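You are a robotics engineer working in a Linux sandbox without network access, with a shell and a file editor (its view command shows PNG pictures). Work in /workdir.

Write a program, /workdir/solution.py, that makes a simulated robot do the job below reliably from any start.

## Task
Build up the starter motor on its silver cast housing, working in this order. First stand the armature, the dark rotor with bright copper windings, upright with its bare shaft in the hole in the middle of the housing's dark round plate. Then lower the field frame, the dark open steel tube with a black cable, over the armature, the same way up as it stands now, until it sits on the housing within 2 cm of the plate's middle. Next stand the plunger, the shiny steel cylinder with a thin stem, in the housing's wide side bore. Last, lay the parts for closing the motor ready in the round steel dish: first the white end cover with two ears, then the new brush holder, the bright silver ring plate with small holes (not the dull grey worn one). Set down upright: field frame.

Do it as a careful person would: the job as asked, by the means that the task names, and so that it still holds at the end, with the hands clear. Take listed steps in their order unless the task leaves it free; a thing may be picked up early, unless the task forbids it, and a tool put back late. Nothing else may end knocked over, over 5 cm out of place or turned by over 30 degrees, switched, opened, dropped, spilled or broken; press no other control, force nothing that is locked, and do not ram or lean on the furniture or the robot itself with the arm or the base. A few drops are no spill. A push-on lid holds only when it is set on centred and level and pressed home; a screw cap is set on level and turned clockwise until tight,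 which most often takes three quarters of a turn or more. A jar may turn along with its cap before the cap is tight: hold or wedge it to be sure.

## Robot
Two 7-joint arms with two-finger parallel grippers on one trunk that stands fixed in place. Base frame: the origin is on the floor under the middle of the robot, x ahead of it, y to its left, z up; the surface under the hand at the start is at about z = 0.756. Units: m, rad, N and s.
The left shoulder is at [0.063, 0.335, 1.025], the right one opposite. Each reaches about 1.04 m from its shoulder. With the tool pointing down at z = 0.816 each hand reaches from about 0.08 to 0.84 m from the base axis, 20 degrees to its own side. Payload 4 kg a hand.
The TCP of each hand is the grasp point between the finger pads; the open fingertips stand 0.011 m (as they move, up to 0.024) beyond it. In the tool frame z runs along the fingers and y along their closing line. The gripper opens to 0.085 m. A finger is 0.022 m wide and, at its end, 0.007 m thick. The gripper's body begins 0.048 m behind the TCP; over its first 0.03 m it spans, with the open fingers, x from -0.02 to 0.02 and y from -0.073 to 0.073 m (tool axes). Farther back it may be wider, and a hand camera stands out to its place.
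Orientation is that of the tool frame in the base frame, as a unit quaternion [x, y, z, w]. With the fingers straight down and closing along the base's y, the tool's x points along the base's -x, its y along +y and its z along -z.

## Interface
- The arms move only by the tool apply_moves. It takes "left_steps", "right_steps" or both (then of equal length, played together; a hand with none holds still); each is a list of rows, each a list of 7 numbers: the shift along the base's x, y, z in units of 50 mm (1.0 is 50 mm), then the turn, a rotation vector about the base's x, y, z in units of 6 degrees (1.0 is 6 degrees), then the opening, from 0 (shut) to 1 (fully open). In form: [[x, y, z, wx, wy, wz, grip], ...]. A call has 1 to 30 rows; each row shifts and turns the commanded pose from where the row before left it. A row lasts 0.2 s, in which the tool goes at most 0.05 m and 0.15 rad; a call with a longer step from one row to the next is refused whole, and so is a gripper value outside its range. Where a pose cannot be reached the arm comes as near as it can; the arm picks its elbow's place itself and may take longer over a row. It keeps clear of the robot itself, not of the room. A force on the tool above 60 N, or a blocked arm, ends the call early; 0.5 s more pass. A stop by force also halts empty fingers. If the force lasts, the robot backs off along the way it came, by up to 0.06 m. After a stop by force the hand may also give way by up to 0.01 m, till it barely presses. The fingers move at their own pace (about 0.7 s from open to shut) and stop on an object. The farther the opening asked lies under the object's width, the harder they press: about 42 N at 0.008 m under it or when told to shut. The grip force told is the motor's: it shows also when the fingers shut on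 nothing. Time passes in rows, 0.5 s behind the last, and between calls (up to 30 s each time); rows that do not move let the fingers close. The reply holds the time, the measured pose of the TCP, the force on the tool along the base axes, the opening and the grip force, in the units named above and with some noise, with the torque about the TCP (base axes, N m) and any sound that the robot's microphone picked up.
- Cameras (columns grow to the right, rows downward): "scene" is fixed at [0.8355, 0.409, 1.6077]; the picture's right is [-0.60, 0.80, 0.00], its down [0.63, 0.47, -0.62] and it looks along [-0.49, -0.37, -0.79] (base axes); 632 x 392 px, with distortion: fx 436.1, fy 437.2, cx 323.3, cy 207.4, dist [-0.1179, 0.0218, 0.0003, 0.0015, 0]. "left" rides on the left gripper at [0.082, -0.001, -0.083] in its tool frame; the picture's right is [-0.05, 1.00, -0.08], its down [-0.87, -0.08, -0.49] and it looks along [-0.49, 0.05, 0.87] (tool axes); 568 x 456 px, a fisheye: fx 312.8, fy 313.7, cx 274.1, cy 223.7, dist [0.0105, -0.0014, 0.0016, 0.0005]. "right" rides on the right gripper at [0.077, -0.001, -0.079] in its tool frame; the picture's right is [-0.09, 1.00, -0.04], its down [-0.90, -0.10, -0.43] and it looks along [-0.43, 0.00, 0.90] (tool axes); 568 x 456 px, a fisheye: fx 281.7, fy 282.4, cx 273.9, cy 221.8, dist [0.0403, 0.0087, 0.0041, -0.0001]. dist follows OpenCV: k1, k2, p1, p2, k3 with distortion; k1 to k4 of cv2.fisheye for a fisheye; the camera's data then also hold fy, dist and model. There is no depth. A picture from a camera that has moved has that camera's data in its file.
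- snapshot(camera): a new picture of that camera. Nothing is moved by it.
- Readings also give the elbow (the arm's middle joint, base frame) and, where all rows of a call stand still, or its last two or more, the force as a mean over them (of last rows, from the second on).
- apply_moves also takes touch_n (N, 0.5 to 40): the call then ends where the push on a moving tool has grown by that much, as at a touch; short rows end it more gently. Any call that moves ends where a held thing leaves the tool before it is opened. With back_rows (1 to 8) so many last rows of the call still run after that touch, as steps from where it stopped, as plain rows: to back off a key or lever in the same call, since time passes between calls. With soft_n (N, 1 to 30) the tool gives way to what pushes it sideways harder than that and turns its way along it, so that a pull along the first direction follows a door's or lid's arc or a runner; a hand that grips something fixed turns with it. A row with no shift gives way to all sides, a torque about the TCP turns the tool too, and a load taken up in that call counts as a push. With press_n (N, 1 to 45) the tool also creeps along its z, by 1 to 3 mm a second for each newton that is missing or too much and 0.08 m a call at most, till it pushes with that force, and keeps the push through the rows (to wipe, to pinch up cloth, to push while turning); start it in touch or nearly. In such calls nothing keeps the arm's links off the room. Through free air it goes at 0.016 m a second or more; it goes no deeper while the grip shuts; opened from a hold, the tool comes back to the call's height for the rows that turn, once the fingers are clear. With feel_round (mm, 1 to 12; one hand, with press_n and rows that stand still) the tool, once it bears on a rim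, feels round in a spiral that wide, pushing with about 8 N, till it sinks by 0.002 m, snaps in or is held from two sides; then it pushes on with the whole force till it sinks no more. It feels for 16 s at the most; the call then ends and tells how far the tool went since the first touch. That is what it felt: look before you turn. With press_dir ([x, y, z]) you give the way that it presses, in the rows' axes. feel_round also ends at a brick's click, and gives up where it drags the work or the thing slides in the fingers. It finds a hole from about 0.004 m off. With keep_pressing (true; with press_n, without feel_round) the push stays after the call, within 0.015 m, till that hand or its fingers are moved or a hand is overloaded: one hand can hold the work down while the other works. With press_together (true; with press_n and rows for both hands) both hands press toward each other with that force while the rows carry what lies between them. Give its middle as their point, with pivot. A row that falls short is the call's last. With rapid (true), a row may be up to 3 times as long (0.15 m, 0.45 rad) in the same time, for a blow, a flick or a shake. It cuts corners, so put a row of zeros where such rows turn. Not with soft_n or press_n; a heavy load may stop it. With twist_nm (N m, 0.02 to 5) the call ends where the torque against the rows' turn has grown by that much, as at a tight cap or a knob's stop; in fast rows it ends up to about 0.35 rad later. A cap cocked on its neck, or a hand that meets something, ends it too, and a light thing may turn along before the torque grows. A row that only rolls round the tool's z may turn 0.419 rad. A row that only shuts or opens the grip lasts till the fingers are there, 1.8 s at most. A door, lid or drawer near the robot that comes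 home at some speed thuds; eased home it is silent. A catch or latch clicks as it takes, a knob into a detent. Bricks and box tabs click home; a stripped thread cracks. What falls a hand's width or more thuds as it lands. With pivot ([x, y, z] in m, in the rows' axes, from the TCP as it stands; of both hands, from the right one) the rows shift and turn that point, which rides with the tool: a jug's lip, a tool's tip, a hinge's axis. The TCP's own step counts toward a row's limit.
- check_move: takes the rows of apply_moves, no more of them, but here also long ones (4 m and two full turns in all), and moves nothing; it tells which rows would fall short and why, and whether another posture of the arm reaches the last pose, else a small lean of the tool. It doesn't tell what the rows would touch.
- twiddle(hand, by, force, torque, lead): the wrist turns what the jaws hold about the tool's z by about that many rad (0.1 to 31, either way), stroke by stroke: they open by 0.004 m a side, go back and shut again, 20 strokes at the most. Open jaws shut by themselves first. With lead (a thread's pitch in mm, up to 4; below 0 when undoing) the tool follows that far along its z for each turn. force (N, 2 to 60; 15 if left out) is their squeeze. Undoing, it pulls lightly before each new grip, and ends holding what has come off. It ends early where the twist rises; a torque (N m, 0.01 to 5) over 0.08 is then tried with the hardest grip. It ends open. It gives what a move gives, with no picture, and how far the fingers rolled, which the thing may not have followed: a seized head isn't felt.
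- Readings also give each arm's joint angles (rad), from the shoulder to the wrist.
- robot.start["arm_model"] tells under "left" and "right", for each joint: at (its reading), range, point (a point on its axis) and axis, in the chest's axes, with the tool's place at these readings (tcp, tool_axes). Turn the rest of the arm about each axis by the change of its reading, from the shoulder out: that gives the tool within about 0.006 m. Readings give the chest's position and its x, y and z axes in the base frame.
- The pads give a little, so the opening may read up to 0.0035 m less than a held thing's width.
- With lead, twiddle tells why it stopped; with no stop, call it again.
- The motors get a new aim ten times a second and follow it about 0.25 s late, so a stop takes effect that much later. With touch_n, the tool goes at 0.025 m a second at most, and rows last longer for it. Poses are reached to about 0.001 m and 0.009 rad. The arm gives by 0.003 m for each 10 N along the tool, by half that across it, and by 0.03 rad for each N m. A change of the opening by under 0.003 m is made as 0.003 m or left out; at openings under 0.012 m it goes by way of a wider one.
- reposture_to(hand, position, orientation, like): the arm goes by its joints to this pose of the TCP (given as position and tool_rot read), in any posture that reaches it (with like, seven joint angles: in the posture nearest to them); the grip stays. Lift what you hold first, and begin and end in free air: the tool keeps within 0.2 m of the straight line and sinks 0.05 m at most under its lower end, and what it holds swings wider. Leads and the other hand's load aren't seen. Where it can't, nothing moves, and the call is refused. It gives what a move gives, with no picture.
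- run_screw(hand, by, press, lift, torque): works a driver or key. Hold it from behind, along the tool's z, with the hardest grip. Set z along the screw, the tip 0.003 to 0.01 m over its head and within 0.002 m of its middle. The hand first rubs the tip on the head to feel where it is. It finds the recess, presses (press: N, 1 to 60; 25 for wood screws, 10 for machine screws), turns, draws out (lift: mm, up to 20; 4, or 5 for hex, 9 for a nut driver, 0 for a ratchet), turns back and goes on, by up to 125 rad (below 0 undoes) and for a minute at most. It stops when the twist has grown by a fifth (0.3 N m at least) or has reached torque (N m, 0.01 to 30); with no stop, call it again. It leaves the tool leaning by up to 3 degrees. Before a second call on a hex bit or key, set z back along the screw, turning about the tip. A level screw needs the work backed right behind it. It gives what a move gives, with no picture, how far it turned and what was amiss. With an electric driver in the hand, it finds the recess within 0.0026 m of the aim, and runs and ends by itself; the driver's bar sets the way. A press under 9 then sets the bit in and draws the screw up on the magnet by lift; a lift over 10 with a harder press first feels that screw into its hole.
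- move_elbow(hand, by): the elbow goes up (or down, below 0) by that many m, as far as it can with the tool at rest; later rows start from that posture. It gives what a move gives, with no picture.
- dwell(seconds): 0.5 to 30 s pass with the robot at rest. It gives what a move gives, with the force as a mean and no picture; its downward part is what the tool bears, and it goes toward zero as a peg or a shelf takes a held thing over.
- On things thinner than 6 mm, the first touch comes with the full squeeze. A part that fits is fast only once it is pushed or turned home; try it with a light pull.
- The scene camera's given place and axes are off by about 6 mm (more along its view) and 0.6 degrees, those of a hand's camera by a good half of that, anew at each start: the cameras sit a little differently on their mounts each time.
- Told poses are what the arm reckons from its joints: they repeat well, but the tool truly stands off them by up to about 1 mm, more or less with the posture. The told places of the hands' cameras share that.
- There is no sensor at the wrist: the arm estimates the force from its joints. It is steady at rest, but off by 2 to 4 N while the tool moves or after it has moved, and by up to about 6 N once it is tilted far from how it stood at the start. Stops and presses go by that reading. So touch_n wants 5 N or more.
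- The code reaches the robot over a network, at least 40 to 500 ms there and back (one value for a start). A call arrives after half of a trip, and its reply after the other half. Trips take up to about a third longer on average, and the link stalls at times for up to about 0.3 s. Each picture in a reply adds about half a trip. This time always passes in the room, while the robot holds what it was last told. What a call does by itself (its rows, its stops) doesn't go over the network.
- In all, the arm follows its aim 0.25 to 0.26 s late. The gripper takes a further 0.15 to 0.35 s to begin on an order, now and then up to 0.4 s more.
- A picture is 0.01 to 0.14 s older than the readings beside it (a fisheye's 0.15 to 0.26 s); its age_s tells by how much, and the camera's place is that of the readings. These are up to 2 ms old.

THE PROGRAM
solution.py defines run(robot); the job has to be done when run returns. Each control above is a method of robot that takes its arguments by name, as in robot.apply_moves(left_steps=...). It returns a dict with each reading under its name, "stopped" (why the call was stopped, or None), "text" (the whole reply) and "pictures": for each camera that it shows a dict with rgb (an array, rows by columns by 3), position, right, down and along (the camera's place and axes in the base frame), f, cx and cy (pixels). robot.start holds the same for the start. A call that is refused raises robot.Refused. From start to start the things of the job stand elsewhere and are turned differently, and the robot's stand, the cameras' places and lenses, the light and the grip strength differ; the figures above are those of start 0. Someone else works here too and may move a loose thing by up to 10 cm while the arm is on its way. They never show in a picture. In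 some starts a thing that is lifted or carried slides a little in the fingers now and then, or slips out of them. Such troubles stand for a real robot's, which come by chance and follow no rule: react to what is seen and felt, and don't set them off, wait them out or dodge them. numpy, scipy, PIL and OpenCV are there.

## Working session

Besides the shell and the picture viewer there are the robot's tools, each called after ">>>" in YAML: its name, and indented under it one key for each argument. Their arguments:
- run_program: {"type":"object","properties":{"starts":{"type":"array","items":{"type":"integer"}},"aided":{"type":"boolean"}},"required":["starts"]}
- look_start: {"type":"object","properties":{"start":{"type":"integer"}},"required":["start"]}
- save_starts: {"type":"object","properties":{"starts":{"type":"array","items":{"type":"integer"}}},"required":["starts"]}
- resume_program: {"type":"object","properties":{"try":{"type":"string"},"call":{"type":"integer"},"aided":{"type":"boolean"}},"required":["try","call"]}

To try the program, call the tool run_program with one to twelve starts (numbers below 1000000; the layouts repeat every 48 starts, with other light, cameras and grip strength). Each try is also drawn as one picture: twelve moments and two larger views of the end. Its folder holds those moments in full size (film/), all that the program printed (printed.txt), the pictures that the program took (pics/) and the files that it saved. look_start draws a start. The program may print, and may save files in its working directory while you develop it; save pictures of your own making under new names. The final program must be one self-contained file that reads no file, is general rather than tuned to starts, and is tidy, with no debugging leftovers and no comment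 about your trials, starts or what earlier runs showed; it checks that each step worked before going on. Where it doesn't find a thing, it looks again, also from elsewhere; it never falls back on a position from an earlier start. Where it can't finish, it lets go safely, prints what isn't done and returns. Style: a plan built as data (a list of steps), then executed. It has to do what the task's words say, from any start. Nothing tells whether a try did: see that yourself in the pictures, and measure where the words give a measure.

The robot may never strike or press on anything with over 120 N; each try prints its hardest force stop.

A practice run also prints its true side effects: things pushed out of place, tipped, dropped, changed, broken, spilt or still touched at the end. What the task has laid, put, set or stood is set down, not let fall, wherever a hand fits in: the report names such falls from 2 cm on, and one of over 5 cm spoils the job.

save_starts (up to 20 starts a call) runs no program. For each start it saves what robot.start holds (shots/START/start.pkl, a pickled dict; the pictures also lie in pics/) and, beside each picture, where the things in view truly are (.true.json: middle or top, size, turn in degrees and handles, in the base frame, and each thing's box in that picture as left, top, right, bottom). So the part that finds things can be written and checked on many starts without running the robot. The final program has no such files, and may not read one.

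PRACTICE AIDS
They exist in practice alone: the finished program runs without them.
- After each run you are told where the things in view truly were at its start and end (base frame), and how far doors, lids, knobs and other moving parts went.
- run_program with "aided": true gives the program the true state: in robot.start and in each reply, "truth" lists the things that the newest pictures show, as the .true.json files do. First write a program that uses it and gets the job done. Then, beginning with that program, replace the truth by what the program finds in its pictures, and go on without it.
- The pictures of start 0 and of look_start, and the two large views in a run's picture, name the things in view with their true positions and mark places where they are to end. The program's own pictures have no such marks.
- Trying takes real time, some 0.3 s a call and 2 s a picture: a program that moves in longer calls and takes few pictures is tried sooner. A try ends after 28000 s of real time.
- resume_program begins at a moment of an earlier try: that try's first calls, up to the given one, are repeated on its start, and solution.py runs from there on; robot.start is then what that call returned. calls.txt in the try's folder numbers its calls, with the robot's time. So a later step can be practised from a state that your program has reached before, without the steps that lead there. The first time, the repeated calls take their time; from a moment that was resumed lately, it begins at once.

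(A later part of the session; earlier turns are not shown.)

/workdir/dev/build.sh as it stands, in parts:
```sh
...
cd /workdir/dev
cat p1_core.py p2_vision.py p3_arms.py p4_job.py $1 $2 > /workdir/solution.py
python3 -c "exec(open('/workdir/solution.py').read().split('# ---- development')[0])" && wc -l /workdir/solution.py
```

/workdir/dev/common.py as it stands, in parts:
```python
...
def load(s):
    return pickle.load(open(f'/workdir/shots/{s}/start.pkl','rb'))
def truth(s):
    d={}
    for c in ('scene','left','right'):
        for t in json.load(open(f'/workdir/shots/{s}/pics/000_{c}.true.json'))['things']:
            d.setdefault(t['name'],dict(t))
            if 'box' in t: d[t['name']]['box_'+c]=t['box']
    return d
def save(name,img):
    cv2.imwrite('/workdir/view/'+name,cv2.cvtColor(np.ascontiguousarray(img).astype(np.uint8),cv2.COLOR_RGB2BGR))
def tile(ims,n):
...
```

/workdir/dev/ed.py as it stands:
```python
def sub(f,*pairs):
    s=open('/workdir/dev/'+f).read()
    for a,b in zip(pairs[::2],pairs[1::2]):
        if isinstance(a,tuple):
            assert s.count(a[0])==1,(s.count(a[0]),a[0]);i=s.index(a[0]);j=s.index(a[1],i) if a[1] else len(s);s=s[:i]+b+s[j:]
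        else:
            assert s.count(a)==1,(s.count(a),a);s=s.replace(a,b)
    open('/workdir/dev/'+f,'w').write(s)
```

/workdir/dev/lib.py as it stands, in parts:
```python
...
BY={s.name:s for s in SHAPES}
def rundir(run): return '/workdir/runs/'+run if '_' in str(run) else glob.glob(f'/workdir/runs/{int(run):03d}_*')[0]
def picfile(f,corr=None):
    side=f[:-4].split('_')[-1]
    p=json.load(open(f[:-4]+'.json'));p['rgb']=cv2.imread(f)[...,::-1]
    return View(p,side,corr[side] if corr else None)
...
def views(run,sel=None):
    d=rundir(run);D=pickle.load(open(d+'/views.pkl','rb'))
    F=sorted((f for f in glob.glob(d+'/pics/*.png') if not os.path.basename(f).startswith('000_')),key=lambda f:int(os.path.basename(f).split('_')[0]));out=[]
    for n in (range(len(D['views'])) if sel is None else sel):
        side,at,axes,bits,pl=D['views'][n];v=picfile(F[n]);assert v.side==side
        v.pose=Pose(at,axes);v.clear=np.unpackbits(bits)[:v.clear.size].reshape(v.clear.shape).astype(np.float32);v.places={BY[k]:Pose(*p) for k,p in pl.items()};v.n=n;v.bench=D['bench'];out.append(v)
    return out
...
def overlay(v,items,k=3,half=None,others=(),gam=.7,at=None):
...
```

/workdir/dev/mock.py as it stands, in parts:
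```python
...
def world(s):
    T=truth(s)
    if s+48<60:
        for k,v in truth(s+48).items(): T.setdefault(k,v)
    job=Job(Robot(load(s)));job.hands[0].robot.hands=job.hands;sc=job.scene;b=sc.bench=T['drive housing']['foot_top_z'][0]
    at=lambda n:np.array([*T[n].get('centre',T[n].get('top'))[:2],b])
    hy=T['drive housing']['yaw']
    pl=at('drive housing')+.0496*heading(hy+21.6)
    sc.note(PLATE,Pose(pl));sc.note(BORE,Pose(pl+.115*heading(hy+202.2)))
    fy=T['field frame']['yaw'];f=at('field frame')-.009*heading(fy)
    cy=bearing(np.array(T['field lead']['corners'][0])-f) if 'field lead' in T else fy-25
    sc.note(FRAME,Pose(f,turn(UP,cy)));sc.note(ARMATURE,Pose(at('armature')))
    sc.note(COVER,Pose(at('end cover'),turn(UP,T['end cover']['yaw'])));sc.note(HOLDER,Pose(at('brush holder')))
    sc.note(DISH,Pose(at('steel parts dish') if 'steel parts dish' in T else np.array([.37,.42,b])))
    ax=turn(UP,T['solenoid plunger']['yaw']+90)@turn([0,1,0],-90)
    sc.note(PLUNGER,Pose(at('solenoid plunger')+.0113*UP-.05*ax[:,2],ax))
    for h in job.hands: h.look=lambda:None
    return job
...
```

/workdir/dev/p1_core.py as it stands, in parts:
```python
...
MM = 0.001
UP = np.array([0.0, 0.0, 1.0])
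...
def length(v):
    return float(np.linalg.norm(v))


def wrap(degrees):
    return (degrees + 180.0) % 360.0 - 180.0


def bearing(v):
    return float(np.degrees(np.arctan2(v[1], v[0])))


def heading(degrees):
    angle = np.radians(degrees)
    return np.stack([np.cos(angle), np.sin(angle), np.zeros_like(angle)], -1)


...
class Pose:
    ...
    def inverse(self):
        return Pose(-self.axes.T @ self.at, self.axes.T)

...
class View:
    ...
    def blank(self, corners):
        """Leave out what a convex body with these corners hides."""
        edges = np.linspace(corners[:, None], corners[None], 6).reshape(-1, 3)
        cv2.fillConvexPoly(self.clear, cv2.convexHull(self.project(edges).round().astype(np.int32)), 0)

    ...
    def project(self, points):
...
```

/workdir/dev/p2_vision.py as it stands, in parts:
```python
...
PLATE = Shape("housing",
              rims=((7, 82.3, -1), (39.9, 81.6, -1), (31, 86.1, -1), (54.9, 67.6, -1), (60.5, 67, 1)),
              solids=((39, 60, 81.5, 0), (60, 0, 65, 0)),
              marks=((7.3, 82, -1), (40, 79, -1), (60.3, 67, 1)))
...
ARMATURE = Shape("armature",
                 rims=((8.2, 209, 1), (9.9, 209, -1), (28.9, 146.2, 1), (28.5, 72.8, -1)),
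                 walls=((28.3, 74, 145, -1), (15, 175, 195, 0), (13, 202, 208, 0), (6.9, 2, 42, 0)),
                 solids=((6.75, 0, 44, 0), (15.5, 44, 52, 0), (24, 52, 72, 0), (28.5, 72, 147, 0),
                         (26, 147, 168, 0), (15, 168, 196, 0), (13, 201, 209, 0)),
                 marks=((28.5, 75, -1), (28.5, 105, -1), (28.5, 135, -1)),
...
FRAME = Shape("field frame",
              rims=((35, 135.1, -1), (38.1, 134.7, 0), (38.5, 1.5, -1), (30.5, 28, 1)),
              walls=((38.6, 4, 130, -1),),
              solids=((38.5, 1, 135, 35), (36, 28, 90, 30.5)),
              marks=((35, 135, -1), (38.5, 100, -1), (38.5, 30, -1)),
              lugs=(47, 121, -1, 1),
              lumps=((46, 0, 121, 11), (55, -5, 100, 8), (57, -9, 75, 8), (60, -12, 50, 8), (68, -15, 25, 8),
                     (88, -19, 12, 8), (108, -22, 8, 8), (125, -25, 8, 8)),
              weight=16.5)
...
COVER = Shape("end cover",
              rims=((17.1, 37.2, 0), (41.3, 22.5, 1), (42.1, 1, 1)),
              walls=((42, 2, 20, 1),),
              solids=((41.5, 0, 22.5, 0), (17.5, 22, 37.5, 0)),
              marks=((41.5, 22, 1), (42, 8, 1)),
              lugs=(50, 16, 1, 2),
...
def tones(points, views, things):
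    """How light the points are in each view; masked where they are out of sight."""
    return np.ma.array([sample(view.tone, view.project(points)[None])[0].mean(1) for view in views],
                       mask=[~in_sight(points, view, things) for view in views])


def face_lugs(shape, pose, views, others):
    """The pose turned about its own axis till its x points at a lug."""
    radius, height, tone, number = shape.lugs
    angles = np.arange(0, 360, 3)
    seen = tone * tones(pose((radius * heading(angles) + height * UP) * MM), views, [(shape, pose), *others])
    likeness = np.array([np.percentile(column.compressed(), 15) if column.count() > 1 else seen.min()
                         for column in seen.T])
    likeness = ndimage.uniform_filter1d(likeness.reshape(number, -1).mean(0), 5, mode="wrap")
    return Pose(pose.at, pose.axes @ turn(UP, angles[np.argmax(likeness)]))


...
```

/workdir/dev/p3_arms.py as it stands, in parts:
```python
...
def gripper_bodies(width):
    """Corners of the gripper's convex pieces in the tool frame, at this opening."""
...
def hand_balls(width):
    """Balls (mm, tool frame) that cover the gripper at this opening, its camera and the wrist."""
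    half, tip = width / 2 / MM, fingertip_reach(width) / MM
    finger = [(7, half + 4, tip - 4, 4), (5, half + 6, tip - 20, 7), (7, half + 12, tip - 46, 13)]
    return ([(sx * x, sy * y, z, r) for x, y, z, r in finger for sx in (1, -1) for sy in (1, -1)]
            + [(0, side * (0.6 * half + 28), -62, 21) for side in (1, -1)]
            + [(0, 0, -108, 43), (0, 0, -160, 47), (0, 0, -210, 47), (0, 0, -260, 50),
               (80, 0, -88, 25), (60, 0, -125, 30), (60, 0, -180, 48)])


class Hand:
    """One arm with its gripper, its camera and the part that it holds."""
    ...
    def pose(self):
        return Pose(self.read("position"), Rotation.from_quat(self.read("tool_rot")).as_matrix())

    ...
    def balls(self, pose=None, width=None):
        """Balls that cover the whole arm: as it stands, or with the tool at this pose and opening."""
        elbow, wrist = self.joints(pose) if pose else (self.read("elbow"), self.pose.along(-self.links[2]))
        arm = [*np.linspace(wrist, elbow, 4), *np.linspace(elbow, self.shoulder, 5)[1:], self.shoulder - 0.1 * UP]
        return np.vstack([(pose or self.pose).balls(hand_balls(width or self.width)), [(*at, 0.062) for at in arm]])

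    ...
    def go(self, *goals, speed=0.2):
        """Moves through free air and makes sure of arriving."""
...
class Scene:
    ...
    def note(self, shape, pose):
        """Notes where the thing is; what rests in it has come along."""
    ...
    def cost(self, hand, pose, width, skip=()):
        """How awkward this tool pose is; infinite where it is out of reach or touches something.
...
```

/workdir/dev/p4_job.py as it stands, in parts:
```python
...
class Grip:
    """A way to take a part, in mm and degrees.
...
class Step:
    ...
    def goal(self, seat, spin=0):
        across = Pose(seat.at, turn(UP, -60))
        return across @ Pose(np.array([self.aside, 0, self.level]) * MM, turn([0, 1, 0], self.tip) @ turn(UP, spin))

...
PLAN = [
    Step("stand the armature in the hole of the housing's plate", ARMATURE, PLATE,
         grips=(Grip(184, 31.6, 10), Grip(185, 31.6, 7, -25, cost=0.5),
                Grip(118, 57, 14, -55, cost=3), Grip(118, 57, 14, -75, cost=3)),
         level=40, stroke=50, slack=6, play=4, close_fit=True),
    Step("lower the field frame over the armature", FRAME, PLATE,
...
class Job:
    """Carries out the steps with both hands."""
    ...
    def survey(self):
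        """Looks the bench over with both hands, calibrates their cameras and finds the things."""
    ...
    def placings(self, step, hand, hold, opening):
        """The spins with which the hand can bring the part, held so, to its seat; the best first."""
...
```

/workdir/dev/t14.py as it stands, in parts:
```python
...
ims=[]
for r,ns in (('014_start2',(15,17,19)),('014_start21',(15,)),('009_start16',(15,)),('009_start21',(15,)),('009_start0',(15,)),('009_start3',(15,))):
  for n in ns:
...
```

```bash
cd /workdir/dev && awk '$1>=162 && $1<=184' ../runs/014_start21/log.txt | cut -c1-170; awk '$1>=251 && $1<=268' ../runs/014_start21/log.txt | cut -c1-170; grep -n "GRIP field" -A14 ../runs/014_start2/log.txt | cut -c1-170
```

```text
 162.2        l 21   [ 393.9  534.  1134.7] z[ -0.1  -0.1 -57.3] x0 F [-0.1 -0.4 -1.5] w85.2 e6/68  
 162.2 GRIP field frame right 100 -57 [644.4  90.8 863.1] z[ 48.1  -0.  -31.2] x0 0.1s
 168.0        r 22   [643.8  90.4 928.5] z[ 48.   -0.1 -31.3] x-0 F [ 1.4  1.9 -0.9] w85.2 e14/52  
 168.0    look 19 right
 168.0    confirm field frame [0.7] [-0.3 -0.5 -0. ]
 168.0       TRUTH field frame [0.64, 0.092, 0.829] 174.0 0 [0.761, 0.896]
 169.9        r 5   [644.   90.9 912.3] z[ 48.   -0.1 -31.3] x-0 F [ 1.5  1.6 -1.2] w85.2 e15/51  
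 173.2        r 13 T [643.7  92.  872.9] z[ 48.1   0.3 -31.1] x-0 F [ 2.1  0.  -2.6] w85.2 e17/47  touch
 173.2 TROUBLE the fingers met something on their way to the field frame []
 174.6        r 4   [643.8  91.6 873.6] z[ 48.2   0.2 -31. ] x0 F [ 0.3  0.9 -2.1] w85.2 e17/47  
 176.0        r 4   [643.8  91.5 873.6] z[ 48.2   0.2 -31. ] x0 F [ 0.   1.1 -1.6] w85.2 e17/47  
 178.4        r 9   [644.   90.8 937.9] z[ 48.2   0.2 -31. ] x0 F [ 1.2  0.9 -3.5] w85.2 e14/52  
 183.5        r 21   [ 386.3 -534.6 1134.7] z[ -0.2  -0.3 -57.3] x0 F [-1.5  0.3 -2.1] w85.2 e1/68  
 183.5 GRIP field frame right 100 -57 [644.   90.4 863.1] z[ 48.1  -0.  -31.2] x0 0.1s
 251.9        r 22   [643.5  90.1 928.6] z[ 48.   -0.3 -31.2] x0 F [ 2.8  1.2 -2. ] w85.2 e15/52  
 251.9    look 23 right
 251.9    confirm field frame [0.72] [ 0. -0.  0.]
 251.9       TRUTH field frame [0.64, 0.092, 0.829] 175.0 0 [0.761, 0.896]
 253.8        r 5   [643.8  90.5 911.8] z[ 48.    0.1 -31.3] x1 F [ 1.8 -1.  -2.8] w85.2 e16/50  
 257.0        r 13 T [642.1  93.9 866.7] z[ 48.1   0.4 -31.1] x-1 F [0.4 1.3 4.1] w85.2 e18/46  
 258.6        r 5   [642.1  93.7 864.9] z[ 48.    0.2 -31.4] x-0 F [-2.5  5.5  5.4] w86.0 e18/46  
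 260.0        r 4   [642.2  93.6 864.9] z[ 48.    0.2 -31.4] x-0 F [-2.3  5.5  5.5] w86.0 e18/46  
 261.9        r 4   [641.2  90.4 865.2] z[ 48.    0.2 -31.2] x-0 F [-6.8  2.2  7.2] w82.5 e18/46  
 261.9 TROUBLE the fingers did not close on the field frame []
 263.7        r 4   [641.1  90.2 865.3] z[ 48.    0.3 -31.2] x-0 F [ 1.6  1.5 -0.8] w85.2 e18/46  
 265.1        r 4   [641.1  90.3 865.3] z[ 48.    0.2 -31.2] x-0 F [ 1.5  1.6 -1.3] w85.2 e18/46  
 267.6        r 9   [645.8  87.1 924.9] z[ 48.   -0.5 -31.2] x0 F [ 1.8  1.3 -4.4] w85.2 e15/51  
220: 311.0 GRIP field frame right 105 -48 [638.2 103.5 863.9] z[ 36.9  21.3 -38.3] x30 0.2s
221- 317.4        r 23   [637.3 104.2 929. ] z[ 36.7  21.2 -38.5] x30 F [ 1.2 -1.1  0. ] w85.1 e4/59  
222- 317.4    look 23 right
223- 317.4    confirm field frame [0.67] [-0.2 -0.3 -0. ]
224- 317.4       TRUTH field frame [0.641, 0.096, 0.823] -95.0 0 [0.755, 0.89]
225- 319.2        r 5   [637.7 103.  912.6] z[ 37.1  21.1 -38.3] x30 F [2.1 0.7 0.7] w85.1 e4/59  
226- 322.5        r 13 T [638.1 103.5 865.6] z[ 37.   21.3 -38.2] x30 F [ 2.4 -1.   2. ] w85.1 e5/56  
227- 323.9        r 4   [638.2 103.4 865.4] z[ 37.1  21.1 -38.3] x30 F [ 2.2 -0.4  3.9] w85.1 e5/56  
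228- 325.3        r 4   [638.2 103.4 865.4] z[ 37.1  21.1 -38.3] x30 F [ 2.1 -0.3  3.7] w85.1 e5/56  
229- 327.1        r 4   [635.1 102.6 864.2] z[ 36.4  21.9 -38.5] x30 F [-3.5 -0.5  3.7] w78.4 e4/56  
230- 330.7        r 10   [638.6 102.6 893.1] z[ 36.2  21.3 -38.9] x30 F [  2.2   0.5 -16.5] w77.3 e4/58 foot [643.4 103.2 785.2] z[ 0.3  0.8 57.3] x-135 
231- 339.5        r 32   [ 598.9 -182.7 1138. ] z[ 10.6  41.6 -38. ] x74 F [  1.8  -1.7 -16.7] w77.3 e9/63 foot [ 601.2 -176.2 1030.2] z[ 0.  -0.7 57.3] x-91 
232- 346.5        l 22   [ 487.9 -117.2 1117.5] z[ 46.8 -26.6 -19.6] x-30 F [-1.2  1.9 -3.3] w85.1 e8/66  
233- 346.5    look 24 right
234- 346.5    look 25 left
```

```bash
cd /workdir/dev && cat common.py | head -40; grep -n "settle field" ../runs/014_start21/log.txt ../runs/014_start2/log.txt | cut -c1-200; cat > t15.py <<'E'
from lib import *
v=views('014_start21',[19])[0]; w=views('014_start2',[23])[0]
save(tile([overlay(v,[(FRAME,v.places[FRAME])],k=1),overlay(w,[(FRAME,w.places[FRAME])],k=1)],2),'/tmp/a.png')
E
grep -n "def save\|def tile" -A4 common.py; ls ../runs/014_start21/film
```

```text
import pickle, json, glob, os, numpy as np, cv2
def load(s):
    return pickle.load(open(f'/workdir/shots/{s}/start.pkl','rb'))
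def truth(s):
    d={}
    for c in ('scene','left','right'):
        for t in json.load(open(f'/workdir/shots/{s}/pics/000_{c}.true.json'))['things']:
            d.setdefault(t['name'],dict(t))
            if 'box' in t: d[t['name']]['box_'+c]=t['box']
    return d
def save(name,img):
    cv2.imwrite('/workdir/view/'+name,cv2.cvtColor(np.ascontiguousarray(img).astype(np.uint8),cv2.COLOR_RGB2BGR))
def tile(ims,n):
    h=max(i.shape[0] for i in ims); w=max(i.shape[1] for i in ims)
    rows=(len(ims)+n-1)//n
    out=np.zeros((rows*h,n*w,3),np.uint8)
    for k,i in enumerate(ims):
        if i.ndim==2: i=np.dstack([i]*3)
        out[k//n*h:k//n*h+i.shape[0],k%n*w:k%n*w+i.shape[1]]=i
    return out
../runs/014_start21/log.txt:36:  54.8 settle field frame [647.5  90.7 761.6] z[-0.   0.  57.3] x150 [0.76, 0.36, 0.35, 0.34, 0.33, 0.32] 0.8s
../runs/014_start2/log.txt:36:  54.6 settle field frame [640.6 104.9 757. ] z[-0.   0.  57.3] x-135 [0.77, 0.33, 0.29, 0.26, 0.25, 0.23] 0.8s
../runs/014_start2/log.txt:247: 366.9 settle field frame [ 595.9 -173.4  838.8] z[ 2.4 -1.8 57.2] x-90 [0.7, 0.5, 0.47, 0.47, 0.46, 0.44] 0.3s
11:def save(name,img):
12-    cv2.imwrite('/workdir/view/'+name,cv2.cvtColor(np.ascontiguousarray(img).astype(np.uint8),cv2.COLOR_RGB2BGR))
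13:def tile(ims,n):
14-    h=max(i.shape[0] for i in ims); w=max(i.shape[1] for i in ims)
15-    rows=(len(ims)+n-1)//n
16-    out=np.zeros((rows*h,n*w,3),np.uint8)
17-    for k,i in enumerate(ims):
00_0s.png
01_18s.png
02_40s.png
03_69s.png
04_84s.png
05_104s.png
06_128s.png
07_153s.png
08_183s.png
09_217s.png
10_260s.png
11_295s.png
```

```bash
cd /workdir/dev && cat > t15.py <<'E'
from lib import *
v=views('014_start21',[19])[0]; w=views('014_start2',[23])[0]
f=cv2.imread('/workdir/runs/014_start21/film/10_260s.png')[...,::-1]
print(f.shape)
save('a.png',tile([overlay(v,[(FRAME,v.places[FRAME])],k=1),overlay(w,[(FRAME,w.places[FRAME])],k=1),f],2))
E
python3 t15.py
```

```text
(400, 640, 3)
```

View /workdir/view/a.png

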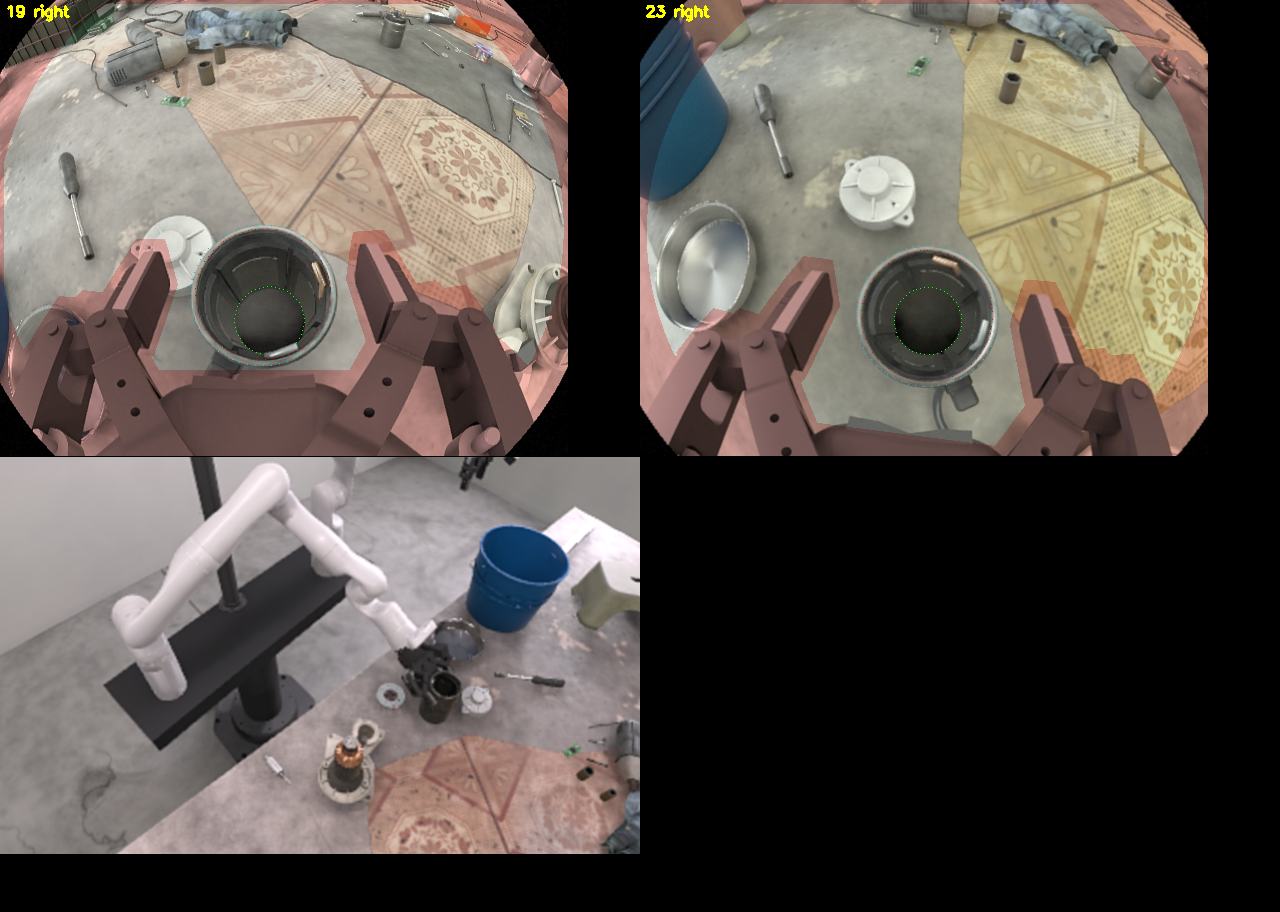

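```bash
cd /workdir/dev && cat > t15.py <<'E'
from lib import *
ims=[]
for run,sel in (('014_start21',[0,1,3,4,8,19]),('014_start2',[1,3,23,24,25,26])):
  for v in views(run,sel):
    p=(views(run,[14])[0] if v.n<14 else v).places.get(FRAME)
    if p is None: continue
    k=3;im=cv2.resize((255*(v.rgb/255)**.6).astype(np.uint8),None,fx=k,fy=k,interpolation=cv2.INTER_CUBIC)
    B=p.balls(FRAME.lumps)
    for b in B:
        c=(v.project(b[:3])+.5)*k-.5; r=k*v.focal[0]*b[3]/length(b[:3]-v.pose.at)
        cv2.circle(im,c.round().astype(int).tolist(),int(r),(255,0,0),1)
    c=(v.project(B[1,:3])*k).astype(int);h=160;im=np.pad(im,((h,h),(h,h),(0,0)));c=c.clip(0,[1704,1368]);ims.append(im[c[1]:c[1]+2*h,c[0]:c[0]+2*h])
save('a.png',tile(ims,4))
for s in range(12):
    print(s,[truth(q).get('field frame',{}).get('yaw') for q in (s,s+48)],end='; ')
E
python3 t15.py; cat ../runs/012_start3/printed.txt | cut -c1-220
```

```text
0 [-160.0, -160.0]; 1 [80.0, 80.0]; 2 [-95.0, -95.0]; 3 [-87.0, -87.0]; 4 [-147.0, -147.0]; 5 [116.0, 116.0]; 6 [166.0, 166.0]; 7 [-168.0, -168.0]; 8 [61.0, 61.0]; 9 [100.0, 100.0]; 10 [85.0, 85.0]; 11 [29.0, 29.0]; start [620.8 236.6 874.2] p48 q [49. 52.  5. 79.  2.  1. -7.] F 2.7 r0.801 tau 39.4
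stopped [604.2 220.4 874.8] p46 q [49. 49.  5. 83.  2.  3. -7.] F -1.1 r0.777 tau 38.3
None [588.8 203.2 878.6] p46 q [50. 46.  6. 88.  1.  0. -7.] F -10.6 r0.754 tau 37.0
None [574.6 190.5 891.8] p47 q [50. 43.  5. 93.  1. -3. -7.] F -11.2 r0.735 tau 35.7
None [560.8 174.1 887.4] p46 q [50. 42.  5. 97.  2. -4. -6.] F -0.6 r0.714 tau 34.6
None [543.2 157.5 876. ] p45 q [ 50.  41.   5. 102.   1.  -7.  -7.] F -12.0 r0.690 tau 33.4
None [535.7 150.3 909. ] p48 q [ 51.  36.   6. 105.   1.  -9.  -6.] F -13.8 r0.679 tau 32.2
None [521.3 135.7 899.3] p48 q [ 51.  36.   7. 109.   0. -13.  -6.] F -13.7 r0.659 tau 31.2
None [522.4 137.4 995. ] p48 q [ 51.  26.   6. 103.   1.   3.  -5.] F -15.0 r0.661 tau 30.1
None [524.3 135.8 994. ] p63 q [ 54.  29.   9. 116.  -1. -27.  -5.] F -11.1 r0.661 tau 29.4
None [518.5 130.1 972.3] p69 q [ 56.  34.  12. 123.  -3. -45.  -6.] F -13.9 r0.653 tau 29.4
stopped [515.8 124.3 948.7] p68 q [ 55.  37.  11. 124.  -3. -48.  -6.] F -12.9 r0.647 tau 29.5
stopped [511.6 118.8 923.9] p68 q [ 55.  41.  10. 125.  -5. -53.  -5.] F -10.1 r0.640 tau 29.5
t: 183.9
left_position: [0.3929, 0.5343, 1.1348]
left_tool_rot: [1.0, 0.0, -0.001, 0.0]
left_wrist_force: [-1.0, 0.6, 0.2]
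left_ft_torque: [0.03, -0.03, 0.03]
left_gripper_width: 0.0851
left_grip_force: 0.1
left_joint angles: [0.112, 0.22, 0.871, 1.391, -0.166, 1.607, 0.742]
left_elbow: [0.1569, 0.3
elbow [511.1 117.2 921. ] p68 q [ 10.  60. -58. 124. -23. -68.  53.] F -11.6 r0.639 tau 26.5
t: 188.3
left_position: [0.3928, 0.5343, 1.1348]
left_tool_rot: [1.0, 0.0, -0.001, 0.0]
left_wrist_force: [-0.5, 0.5, 1.7]
left_ft_torque: [0.04, 0.03, 0.04]
left_gripper_width: 0.0851
left_grip_force: 0.1
left_joint angles: [0.112, 0.22, 0.871, 1.391, -0.166, 1.607, 0.74]
left_elbow: [0.1569, 0.327
elbow [509.9 116.9 920.1] p68 q [ 21.  49. -38. 125. -19. -61.  34.] F -11.4 r0.637 tau 28.1
```

View /workdir/view/a.png

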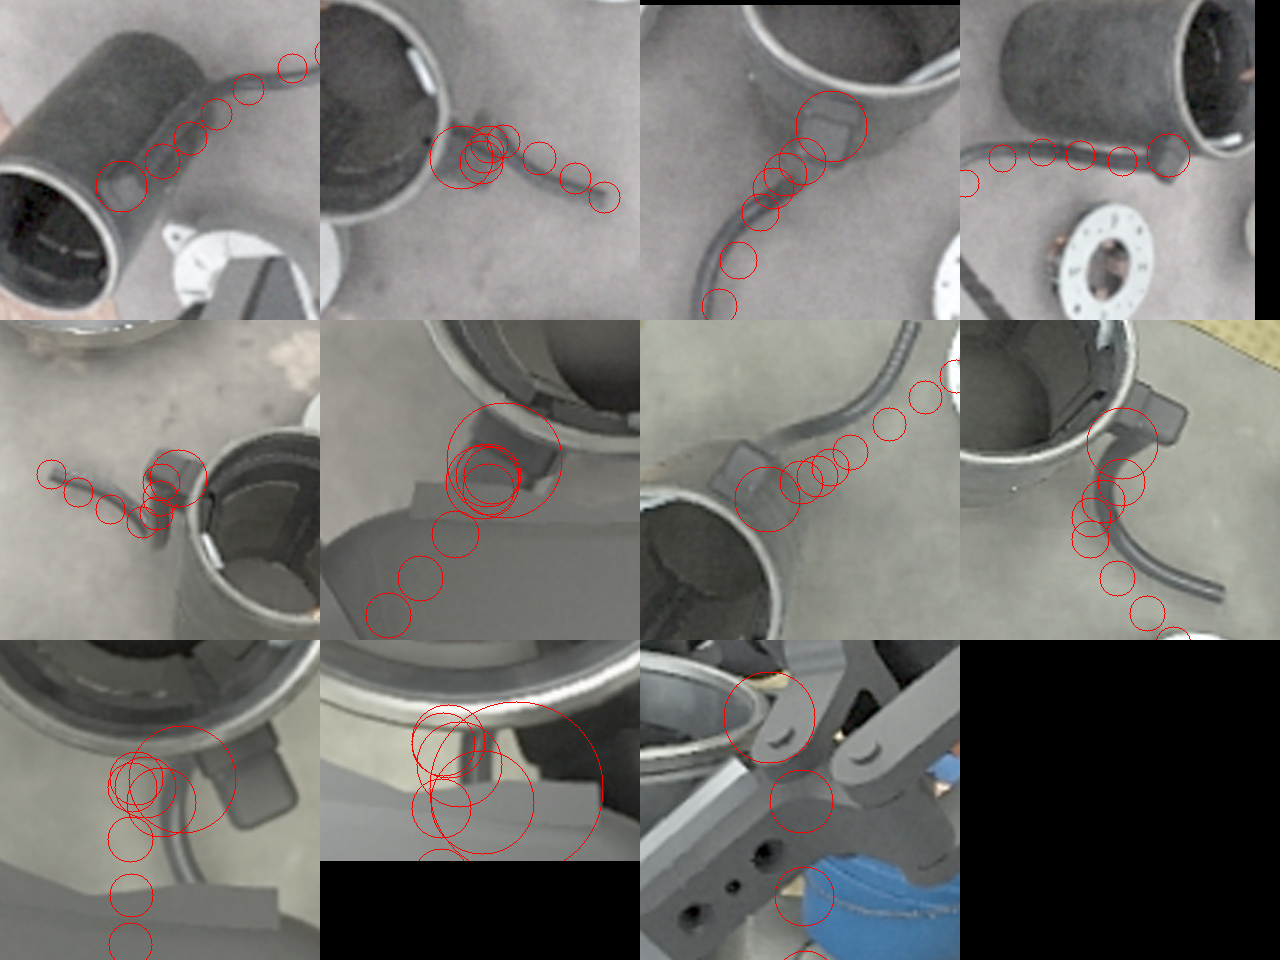

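```bash
cd /workdir/dev && cat > t15.py <<'E'
from lib import *
R=['009_start0','009_start16','009_start21','009_start3','013_start0','013_start2','013_start21','013_start26','013_start3','013_start5','014_start2','014_start21']
data=[]
for run in R:
    try:
        D=pickle.load(open(rundir(run)+'/views.pkl','rb'))
        V=views(run,range(14)); st=pickle.load(open(rundir(run)+'/state0.pkl','rb'))
    except Exception as e: print(run,'no',repr(e)[:60]); continue
    pl={BY[k]:Pose(*p) for k,p in st['places'].items()}
    data.append((run,V,pl))
pickle.dump(data,open('surveys.pkl','wb'))
def est(shape,V,pl,pts,tone,number,pc,w):
    pose=Pose(pl[shape].at);others=[(s,p) for s,p in pl.items() if s is not shape]
    angles=np.arange(0,360,3);L=0
    for radius,height in pts:
        seen = tone * tones(pose((radius * heading(angles) + height * UP) * MM), V, [(shape, pose), *others])
        L=L+np.array([np.percentile(c.compressed(), pc) if c.count() > 1 else seen.min() for c in seen.T])
    L=ndimage.uniform_filter1d(L.reshape(number,-1).mean(0),w,mode='wrap')/len(pts)
    a=angles[np.argmax(L)];far=np.abs(wrap(angles[:len(L)]-a))>30
    return a,L.max()-L[far].max()
for pts in ([(47,121)],[(52,121)],[(52,126)],[(54,124)],[(50,128)],[(46,126),(54,126)]):
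  for pc,w in ((15,5),(15,7),(30,7)):
    o=[(est(FRAME,V,pl,pts,-1,1,pc,w),truth(int(run.split('start')[1]))['field frame']['yaw']) for run,V,pl in data]
    print(pts,pc,w,[int(wrap(a-y)) for (a,m),y in o],round(min(m for (a,m),y in o),2))
E
python3 t15.py
```

```text
009_start0 no FileNotFoundError(2, 'No such file or directory')
009_start16 no FileNotFoundError(2, 'No such file or directory')
009_start21 no FileNotFoundError(2, 'No such file or directory')
009_start3 no FileNotFoundError(2, 'No such file or directory')
013_start0 no IndexError('list index out of range')
013_start2 no IndexError('list index out of range')
013_start21 no IndexError('list index out of range')
013_start26 no IndexError('list index out of range')
013_start3 no IndexError('list index out of range')
013_start5 no IndexError('list index out of range')
[(47, 121)] 15 5 [-40, -24] 0.3
[(47, 121)] 15 7 [-37, -24] 0.32
[(47, 121)] 30 7 [-43, -15] 0.31
[(52, 121)] 15 5 [-34, -24] 0.27
[(52, 121)] 15 7 [-28, -24] 0.25
[(52, 121)] 30 7 [-37, -24] 0.3
[(52, 126)] 15 5 [-40, -24] 0.27
[(52, 126)] 15 7 [-34, -24] 0.25
[(52, 126)] 30 7 [-37, -21] 0.25
[(54, 124)] 15 5 [-25, -24] 0.22
[(54, 124)] 15 7 [-28, -24] 0.21
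[(54, 124)] 30 7 [-34, -24] 0.28
[(50, 128)] 15 5 [-40, -21] 0.26
[(50, 128)] 15 7 [-37, -21] 0.21
[(50, 128)] 30 7 [-43, -15] 0.27
[(46, 126), (54, 126)] 15 5 [-25, -24] 0.25
[(46, 126), (54, 126)] 15 7 [-28, -21] 0.25
[(46, 126), (54, 126)] 30 7 [-37, -21] 0.28
```

```bash
cd /workdir/dev && cat > t15a.py <<'E'
from lib import *
data=pickle.load(open('surveys.pkl','rb'))
for run in ['009_start0','009_start16','009_start21','009_start3']:
    d=rundir(run);s=int(run.split('start')[1])
    F=sorted((f for f in glob.glob(d+'/pics/*.png') if not os.path.basename(f).startswith('000_')),key=lambda f:int(os.path.basename(f).split('_')[0]))[:14]
    class R: start=load(s)
    job=Job(R());it=iter(F);V=[]
    for h in job.hands:
        def look(h=h):
            v=picfile(next(it));assert v.side==h.side
            tool=v.told@h.mount.inverse()
            for c in gripper_bodies(.085): v.blank(tool(c))
            V.append(v);return v
        h.look=look;h.go=lambda *a,**k:None
    job.withdraw=lambda *a:None
    job.survey();data.append((run,V,dict(job.scene.places)));print(run,len(job.scene.places))
pickle.dump([(r,V,{s.name:p for s,p in pl.items()}) for r,V,pl in data],open('surveys.pkl','wb'))
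E
python3 t15a.py
cat > t15.py <<'E'
from lib import *
data=[(r,V,{BY[k]:p for k,p in pl.items()}) for r,V,pl in pickle.load(open('surveys.pkl','rb'))]
def est(shape,V,pl,pts,tone,number,pc,w):
    pose=Pose(pl[shape].at);others=[(s,p) for s,p in pl.items() if s is not shape]
    angles=np.arange(0,360,3);L=0
    for radius,height in pts:
        seen = tone * tones(pose((radius * heading(angles) + height * UP) * MM), V, [(shape, pose), *others])
        L=L+np.array([np.percentile(c.compressed(), pc) if c.count() > 1 else seen.min() for c in seen.T])
    L=ndimage.uniform_filter1d(L.reshape(number,-1).mean(0),w,mode='wrap')/len(pts)
    a=angles[np.argmax(L)];far=np.abs(wrap((angles[:len(L)]-a)*number))>30*number
    return a,L.max()-L[far].max()
for pts in ([(47,121)],[(52,121)],[(54,121)],[(54,124)],[(54,127)],[(56,122)],[(58,122)]):
  for pc,w in ((0,7),(10,7),(15,5),(15,7)):
    o=[(est(FRAME,V,pl,pts,-1,1,pc,w),truth(int(run.split('start')[1]))['field frame']['yaw']) for run,V,pl in data]
    print(pts,pc,w,[int(wrap(a-y)) for (a,m),y in o],round(min(m for (a,m),y in o),2))
for pc,w in ((0,7),(10,7),(15,5),(15,7)):
    o=[(est(COVER,V,pl,[(50,16)],1,2,pc,w),truth(int(run.split('start')[1]))['end cover']['yaw']) for run,V,pl in data]
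    print(pc,w,[int(wrap(2*(a-y))/2) for (a,m),y in o],round(min(m for (a,m),y in o),2))
E
python3 t15.py
```

```text
009_start0 8
009_start16 8
009_start21 8
009_start3 8
[(47, 121)] 0 7 [-31, -24, -23, -28, -24, -18] 0.2
[(47, 121)] 10 7 [-34, -24, -23, -25, -24, -18] 0.19
[(47, 121)] 15 5 [-40, -24, -23, -25, -24, -21] 0.12
[(47, 121)] 15 7 [-37, -24, -23, -25, -24, -21] 0.12
[(52, 121)] 0 7 [-28, -24, -20, -22, -24, -24] 0.07
[(52, 121)] 10 7 [-28, -24, -23, -25, -24, -24] 0.12
[(52, 121)] 15 5 [-34, -24, -23, -25, -24, -21] 0.17
[(52, 121)] 15 7 [-28, -24, -23, -25, -24, -24] 0.14
[(54, 121)] 0 7 [-28, -24, -20, -16, -24, -24] 0.03
[(54, 121)] 10 7 [-25, -24, -23, -25, -24, -24] 0.09
[(54, 121)] 15 5 [-25, -24, -23, -25, -24, -24] 0.15
[(54, 121)] 15 7 [-25, -24, -23, -25, -24, -24] 0.11
[(54, 124)] 0 7 [-28, -27, -83, -10, -27, -24] 0.0
[(54, 124)] 10 7 [-28, -24, -20, -22, -27, -24] 0.0
[(54, 124)] 15 5 [-25, -24, -20, -25, -24, -24] 0.08
[(54, 124)] 15 7 [-28, -24, -20, -22, -24, -27] 0.02
[(54, 127)] 0 7 [-28, -27, -83, 59, -27, -27] 0.02
[(54, 127)] 10 7 [-34, -24, -80, -22, -27, -27] 0.09
[(54, 127)] 15 5 [-28, -24, -86, -25, -24, -24] 0.05
[(54, 127)] 15 7 [-34, -24, -80, -22, -24, -27] 0.08
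[(56, 122)] 0 7 [-28, -24, -83, 41, -24, -21] 0.01
[(56, 122)] 10 7 [-28, -24, -23, -22, -27, -24] 0.04
[(56, 122)] 15 5 [-25, -24, -23, -25, -24, -24] 0.11
[(56, 122)] 15 7 [-25, -24, -23, -22, -27, -24] 0.05
[(58, 122)] 0 7 [-28, -27, -83, 38, -27, -21] 0.01
[(58, 122)] 10 7 [-28, -24, -83, -22, -27, -21] 0.04
[(58, 122)] 15 5 [-25, -24, -92, -25, -24, -24] 0.03
[(58, 122)] 15 7 [-22, -24, -89, -22, -24, -21] 0.05
0 7 [1, 2, -1, -1, 2, 1] 0.18
10 7 [1, 2, -1, -1, 2, 1] 0.18
15 5 [1, 2, -1, 2, 2, 1] 0.2
15 7 [1, 2, -1, -1, 2, 1] 0.19
```

```bash
cd /workdir/dev && cat > e.py <<'E'
from ed import sub
sub('p2_vision.py','lugs=(47, 121, -1, 1),','lugs=(52, 120, -1, 1),',
'''lumps=((46, 0, 121, 11), (55, -5, 100, 8), (57, -9, 75, 8), (60, -12, 50, 8), (68, -15, 25, 8),
                     (88, -19, 12, 8), (108, -22, 8, 8), (125, -25, 8, 8)),''',
'''lumps=((42, 0, 120, 10), (50, 0, 120, 13), (55, -8, 100, 8), (56, -14, 75, 8), (59, -18, 50, 8),
                     (68, -21, 25, 8), (88, -23, 12, 8), (108, -24, 8, 8), (125, -25, 8, 8)),''',
'column.compressed(), 15)','column.compressed(), 10)','.mean(0), 5, mode="wrap")','.mean(0), 7, mode="wrap")')
sub('p3_arms.py','''(7, half + 12, tip - 46, 13)]
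''','''(7, half + 12, tip - 46, 13)]
    link = np.linspace((0, 12.7, -85, 13), (0, half + 8, tip - 53, 13), 6)[1:-1]
''','''            + [(0, side * (0.6 * half + 28), -62, 21) for side in (1, -1)]
''','''            + [(x, side * y, z, r) for x, y, z, r in [*link, (0, 0.6 * half + 28, -62, 21)] for side in (1, -1)]
''')
sub('mock.py',"cy=bearing(np.array(T['field lead']['corners'][0])-f) if 'field lead' in T else fy-25","cy=fy-24")
E
python3 e.py
cat > t16.py <<'E'
from mock import *
st=PLAN[1]
orig=Hand.strain
def strain(self,pose,weight=0):
    s=orig(self,pose,weight);s[3]*=36.2/45;return s
Hand.strain=strain
for s in range(48):
    if 'drive housing' not in truth(s): print(s,'?');continue
    job=world(s);sc=job.scene
    for h in job.hands: h.go(h.home)
    sc.note(ARMATURE,PLAN[0].goal(sc.places[PLATE]));out=f'{s:2d}';worst=0
    for g in (Grip(105,77,10,-48),Grip(100,77,10,-57),Grip(116,77,10,-33)):
        best=(99,)
        for h in job.hands:
            for side in range(0,360,5):
                tool=g.tool(side);p=sc.places[FRAME]@tool
                if sc.cost(h,p,g.opening,(FRAME,))==np.inf: continue
                t=h.strain(p,16.5)[3]*45
                if t>best[0]: continue
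                f=sc.places.pop(FRAME);P=job.placings(st,h,tool.inverse(),g.opening);sc.places[FRAME]=f
                if not P: continue
                t2=min(h.strain(st.goal(sc.places[PLATE],sp)@tool,16.5)[3]*45 for c,sp in P)
                best=min(best,(max(t,t2),h.side[0],side,t,t2))
        out+=' | %.1f %s %3d %.0f/%.0f'%best if len(best)>1 else ' | none'
        worst=worst or best[0]
    if worst>32.5: print(out,flush=True)
h=job.hands[0]
for g in (Grip(105,77,10,-48),Grip(100,77,10,-57),Grip(116,77,10,-33)):
    ok=[]
    for side in range(-180,180,5):
        B=g.tool(side).balls(hand_balls(.085));L=Pose(np.zeros(3)).balls(FRAME.lumps)
        if (cdist(B[:,:3],L[:,:3])-L[:,3]-B[:,3:]).min()>0: ok.append(side)
    print(ok)
E
python3 t16.py
```

```text
 2 | 35.5 r 155 36/25 | 35.1 l  30 34/35 | 36.8 r 155 37/26
 4 | 32.7 r 205 33/21 | 32.6 r 195 33/21 | 33.9 r 205 34/22
10 | 33.1 l   5 31/33 | 32.7 l   5 31/33 | 34.6 l   5 30/35
13 | 32.8 l 210 31/33 | 32.4 l 285 28/32 | 34.2 l   0 33/34
17 | 32.7 r 155 33/22 | 32.5 r 165 32/22 | 33.7 r 155 34/23
18 | 32.5 l 200 32/33 | 32.1 l 305 27/32 | 33.9 l 185 33/34
21 | 36.5 r 210 36/24 | 36.4 l 165 30/36 | 36.8 r 230 37/25
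25 | 33.7 r 210 34/25 | 34.7 l 165 30/35 | 33.6 r 230 34/26
26 | 34.7 r 150 35/25 | 34.8 l  30 31/35 | 35.6 r 130 36/26
31 | 33.1 r 210 33/25 | 33.2 r 195 33/25 | 34.1 r 220 34/26
35 | 34.3 r  65 34/26 | 34.0 r  65 34/26 | 35.5 r 130 36/27
37 | 33.0 r  50 33/24 | 32.7 r  50 33/24 | 34.1 r  50 34/25
38 | 34.2 l   5 29/34 | 33.8 l   5 29/34 | 35.8 l   5 30/36
42 ?
44 ?
47 | 33.0 l   5 30/33 | 32.6 l   5 30/33 | 34.4 l   5 30/34
[-180, -175, -170, -165, -160, -155, -150, -65, -60, -55, -50, -45, -40, -35, -30, -25, -20, -15, -10, -5, 0, 5, 10, 15, 20, 25, 30, 35, 40, 45, 50, 55, 60, 65, 150, 155, 160, 165, 170, 175]
[-180, -175, -170, -165, -75, -70, -65, -60, -55, -50, -45, -40, -35, -30, -25, -20, -15, -10, -5, 0, 5, 10, 15, 20, 25, 30, 35, 40, 45, 50, 55, 60, 65, 165, 170, 175]
[-180, -175, -170, -165, -160, -155, -150, -145, -140, -135, -130, -60, -55, -50, -45, -40, -35, -30, -25, -20, -15, -10, -5, 0, 5, 10, 15, 20, 25, 30, 35, 40, 45, 50, 55, 60, 130, 135, 140, 145, 150, 155, 160, 165, 170, 175]
```

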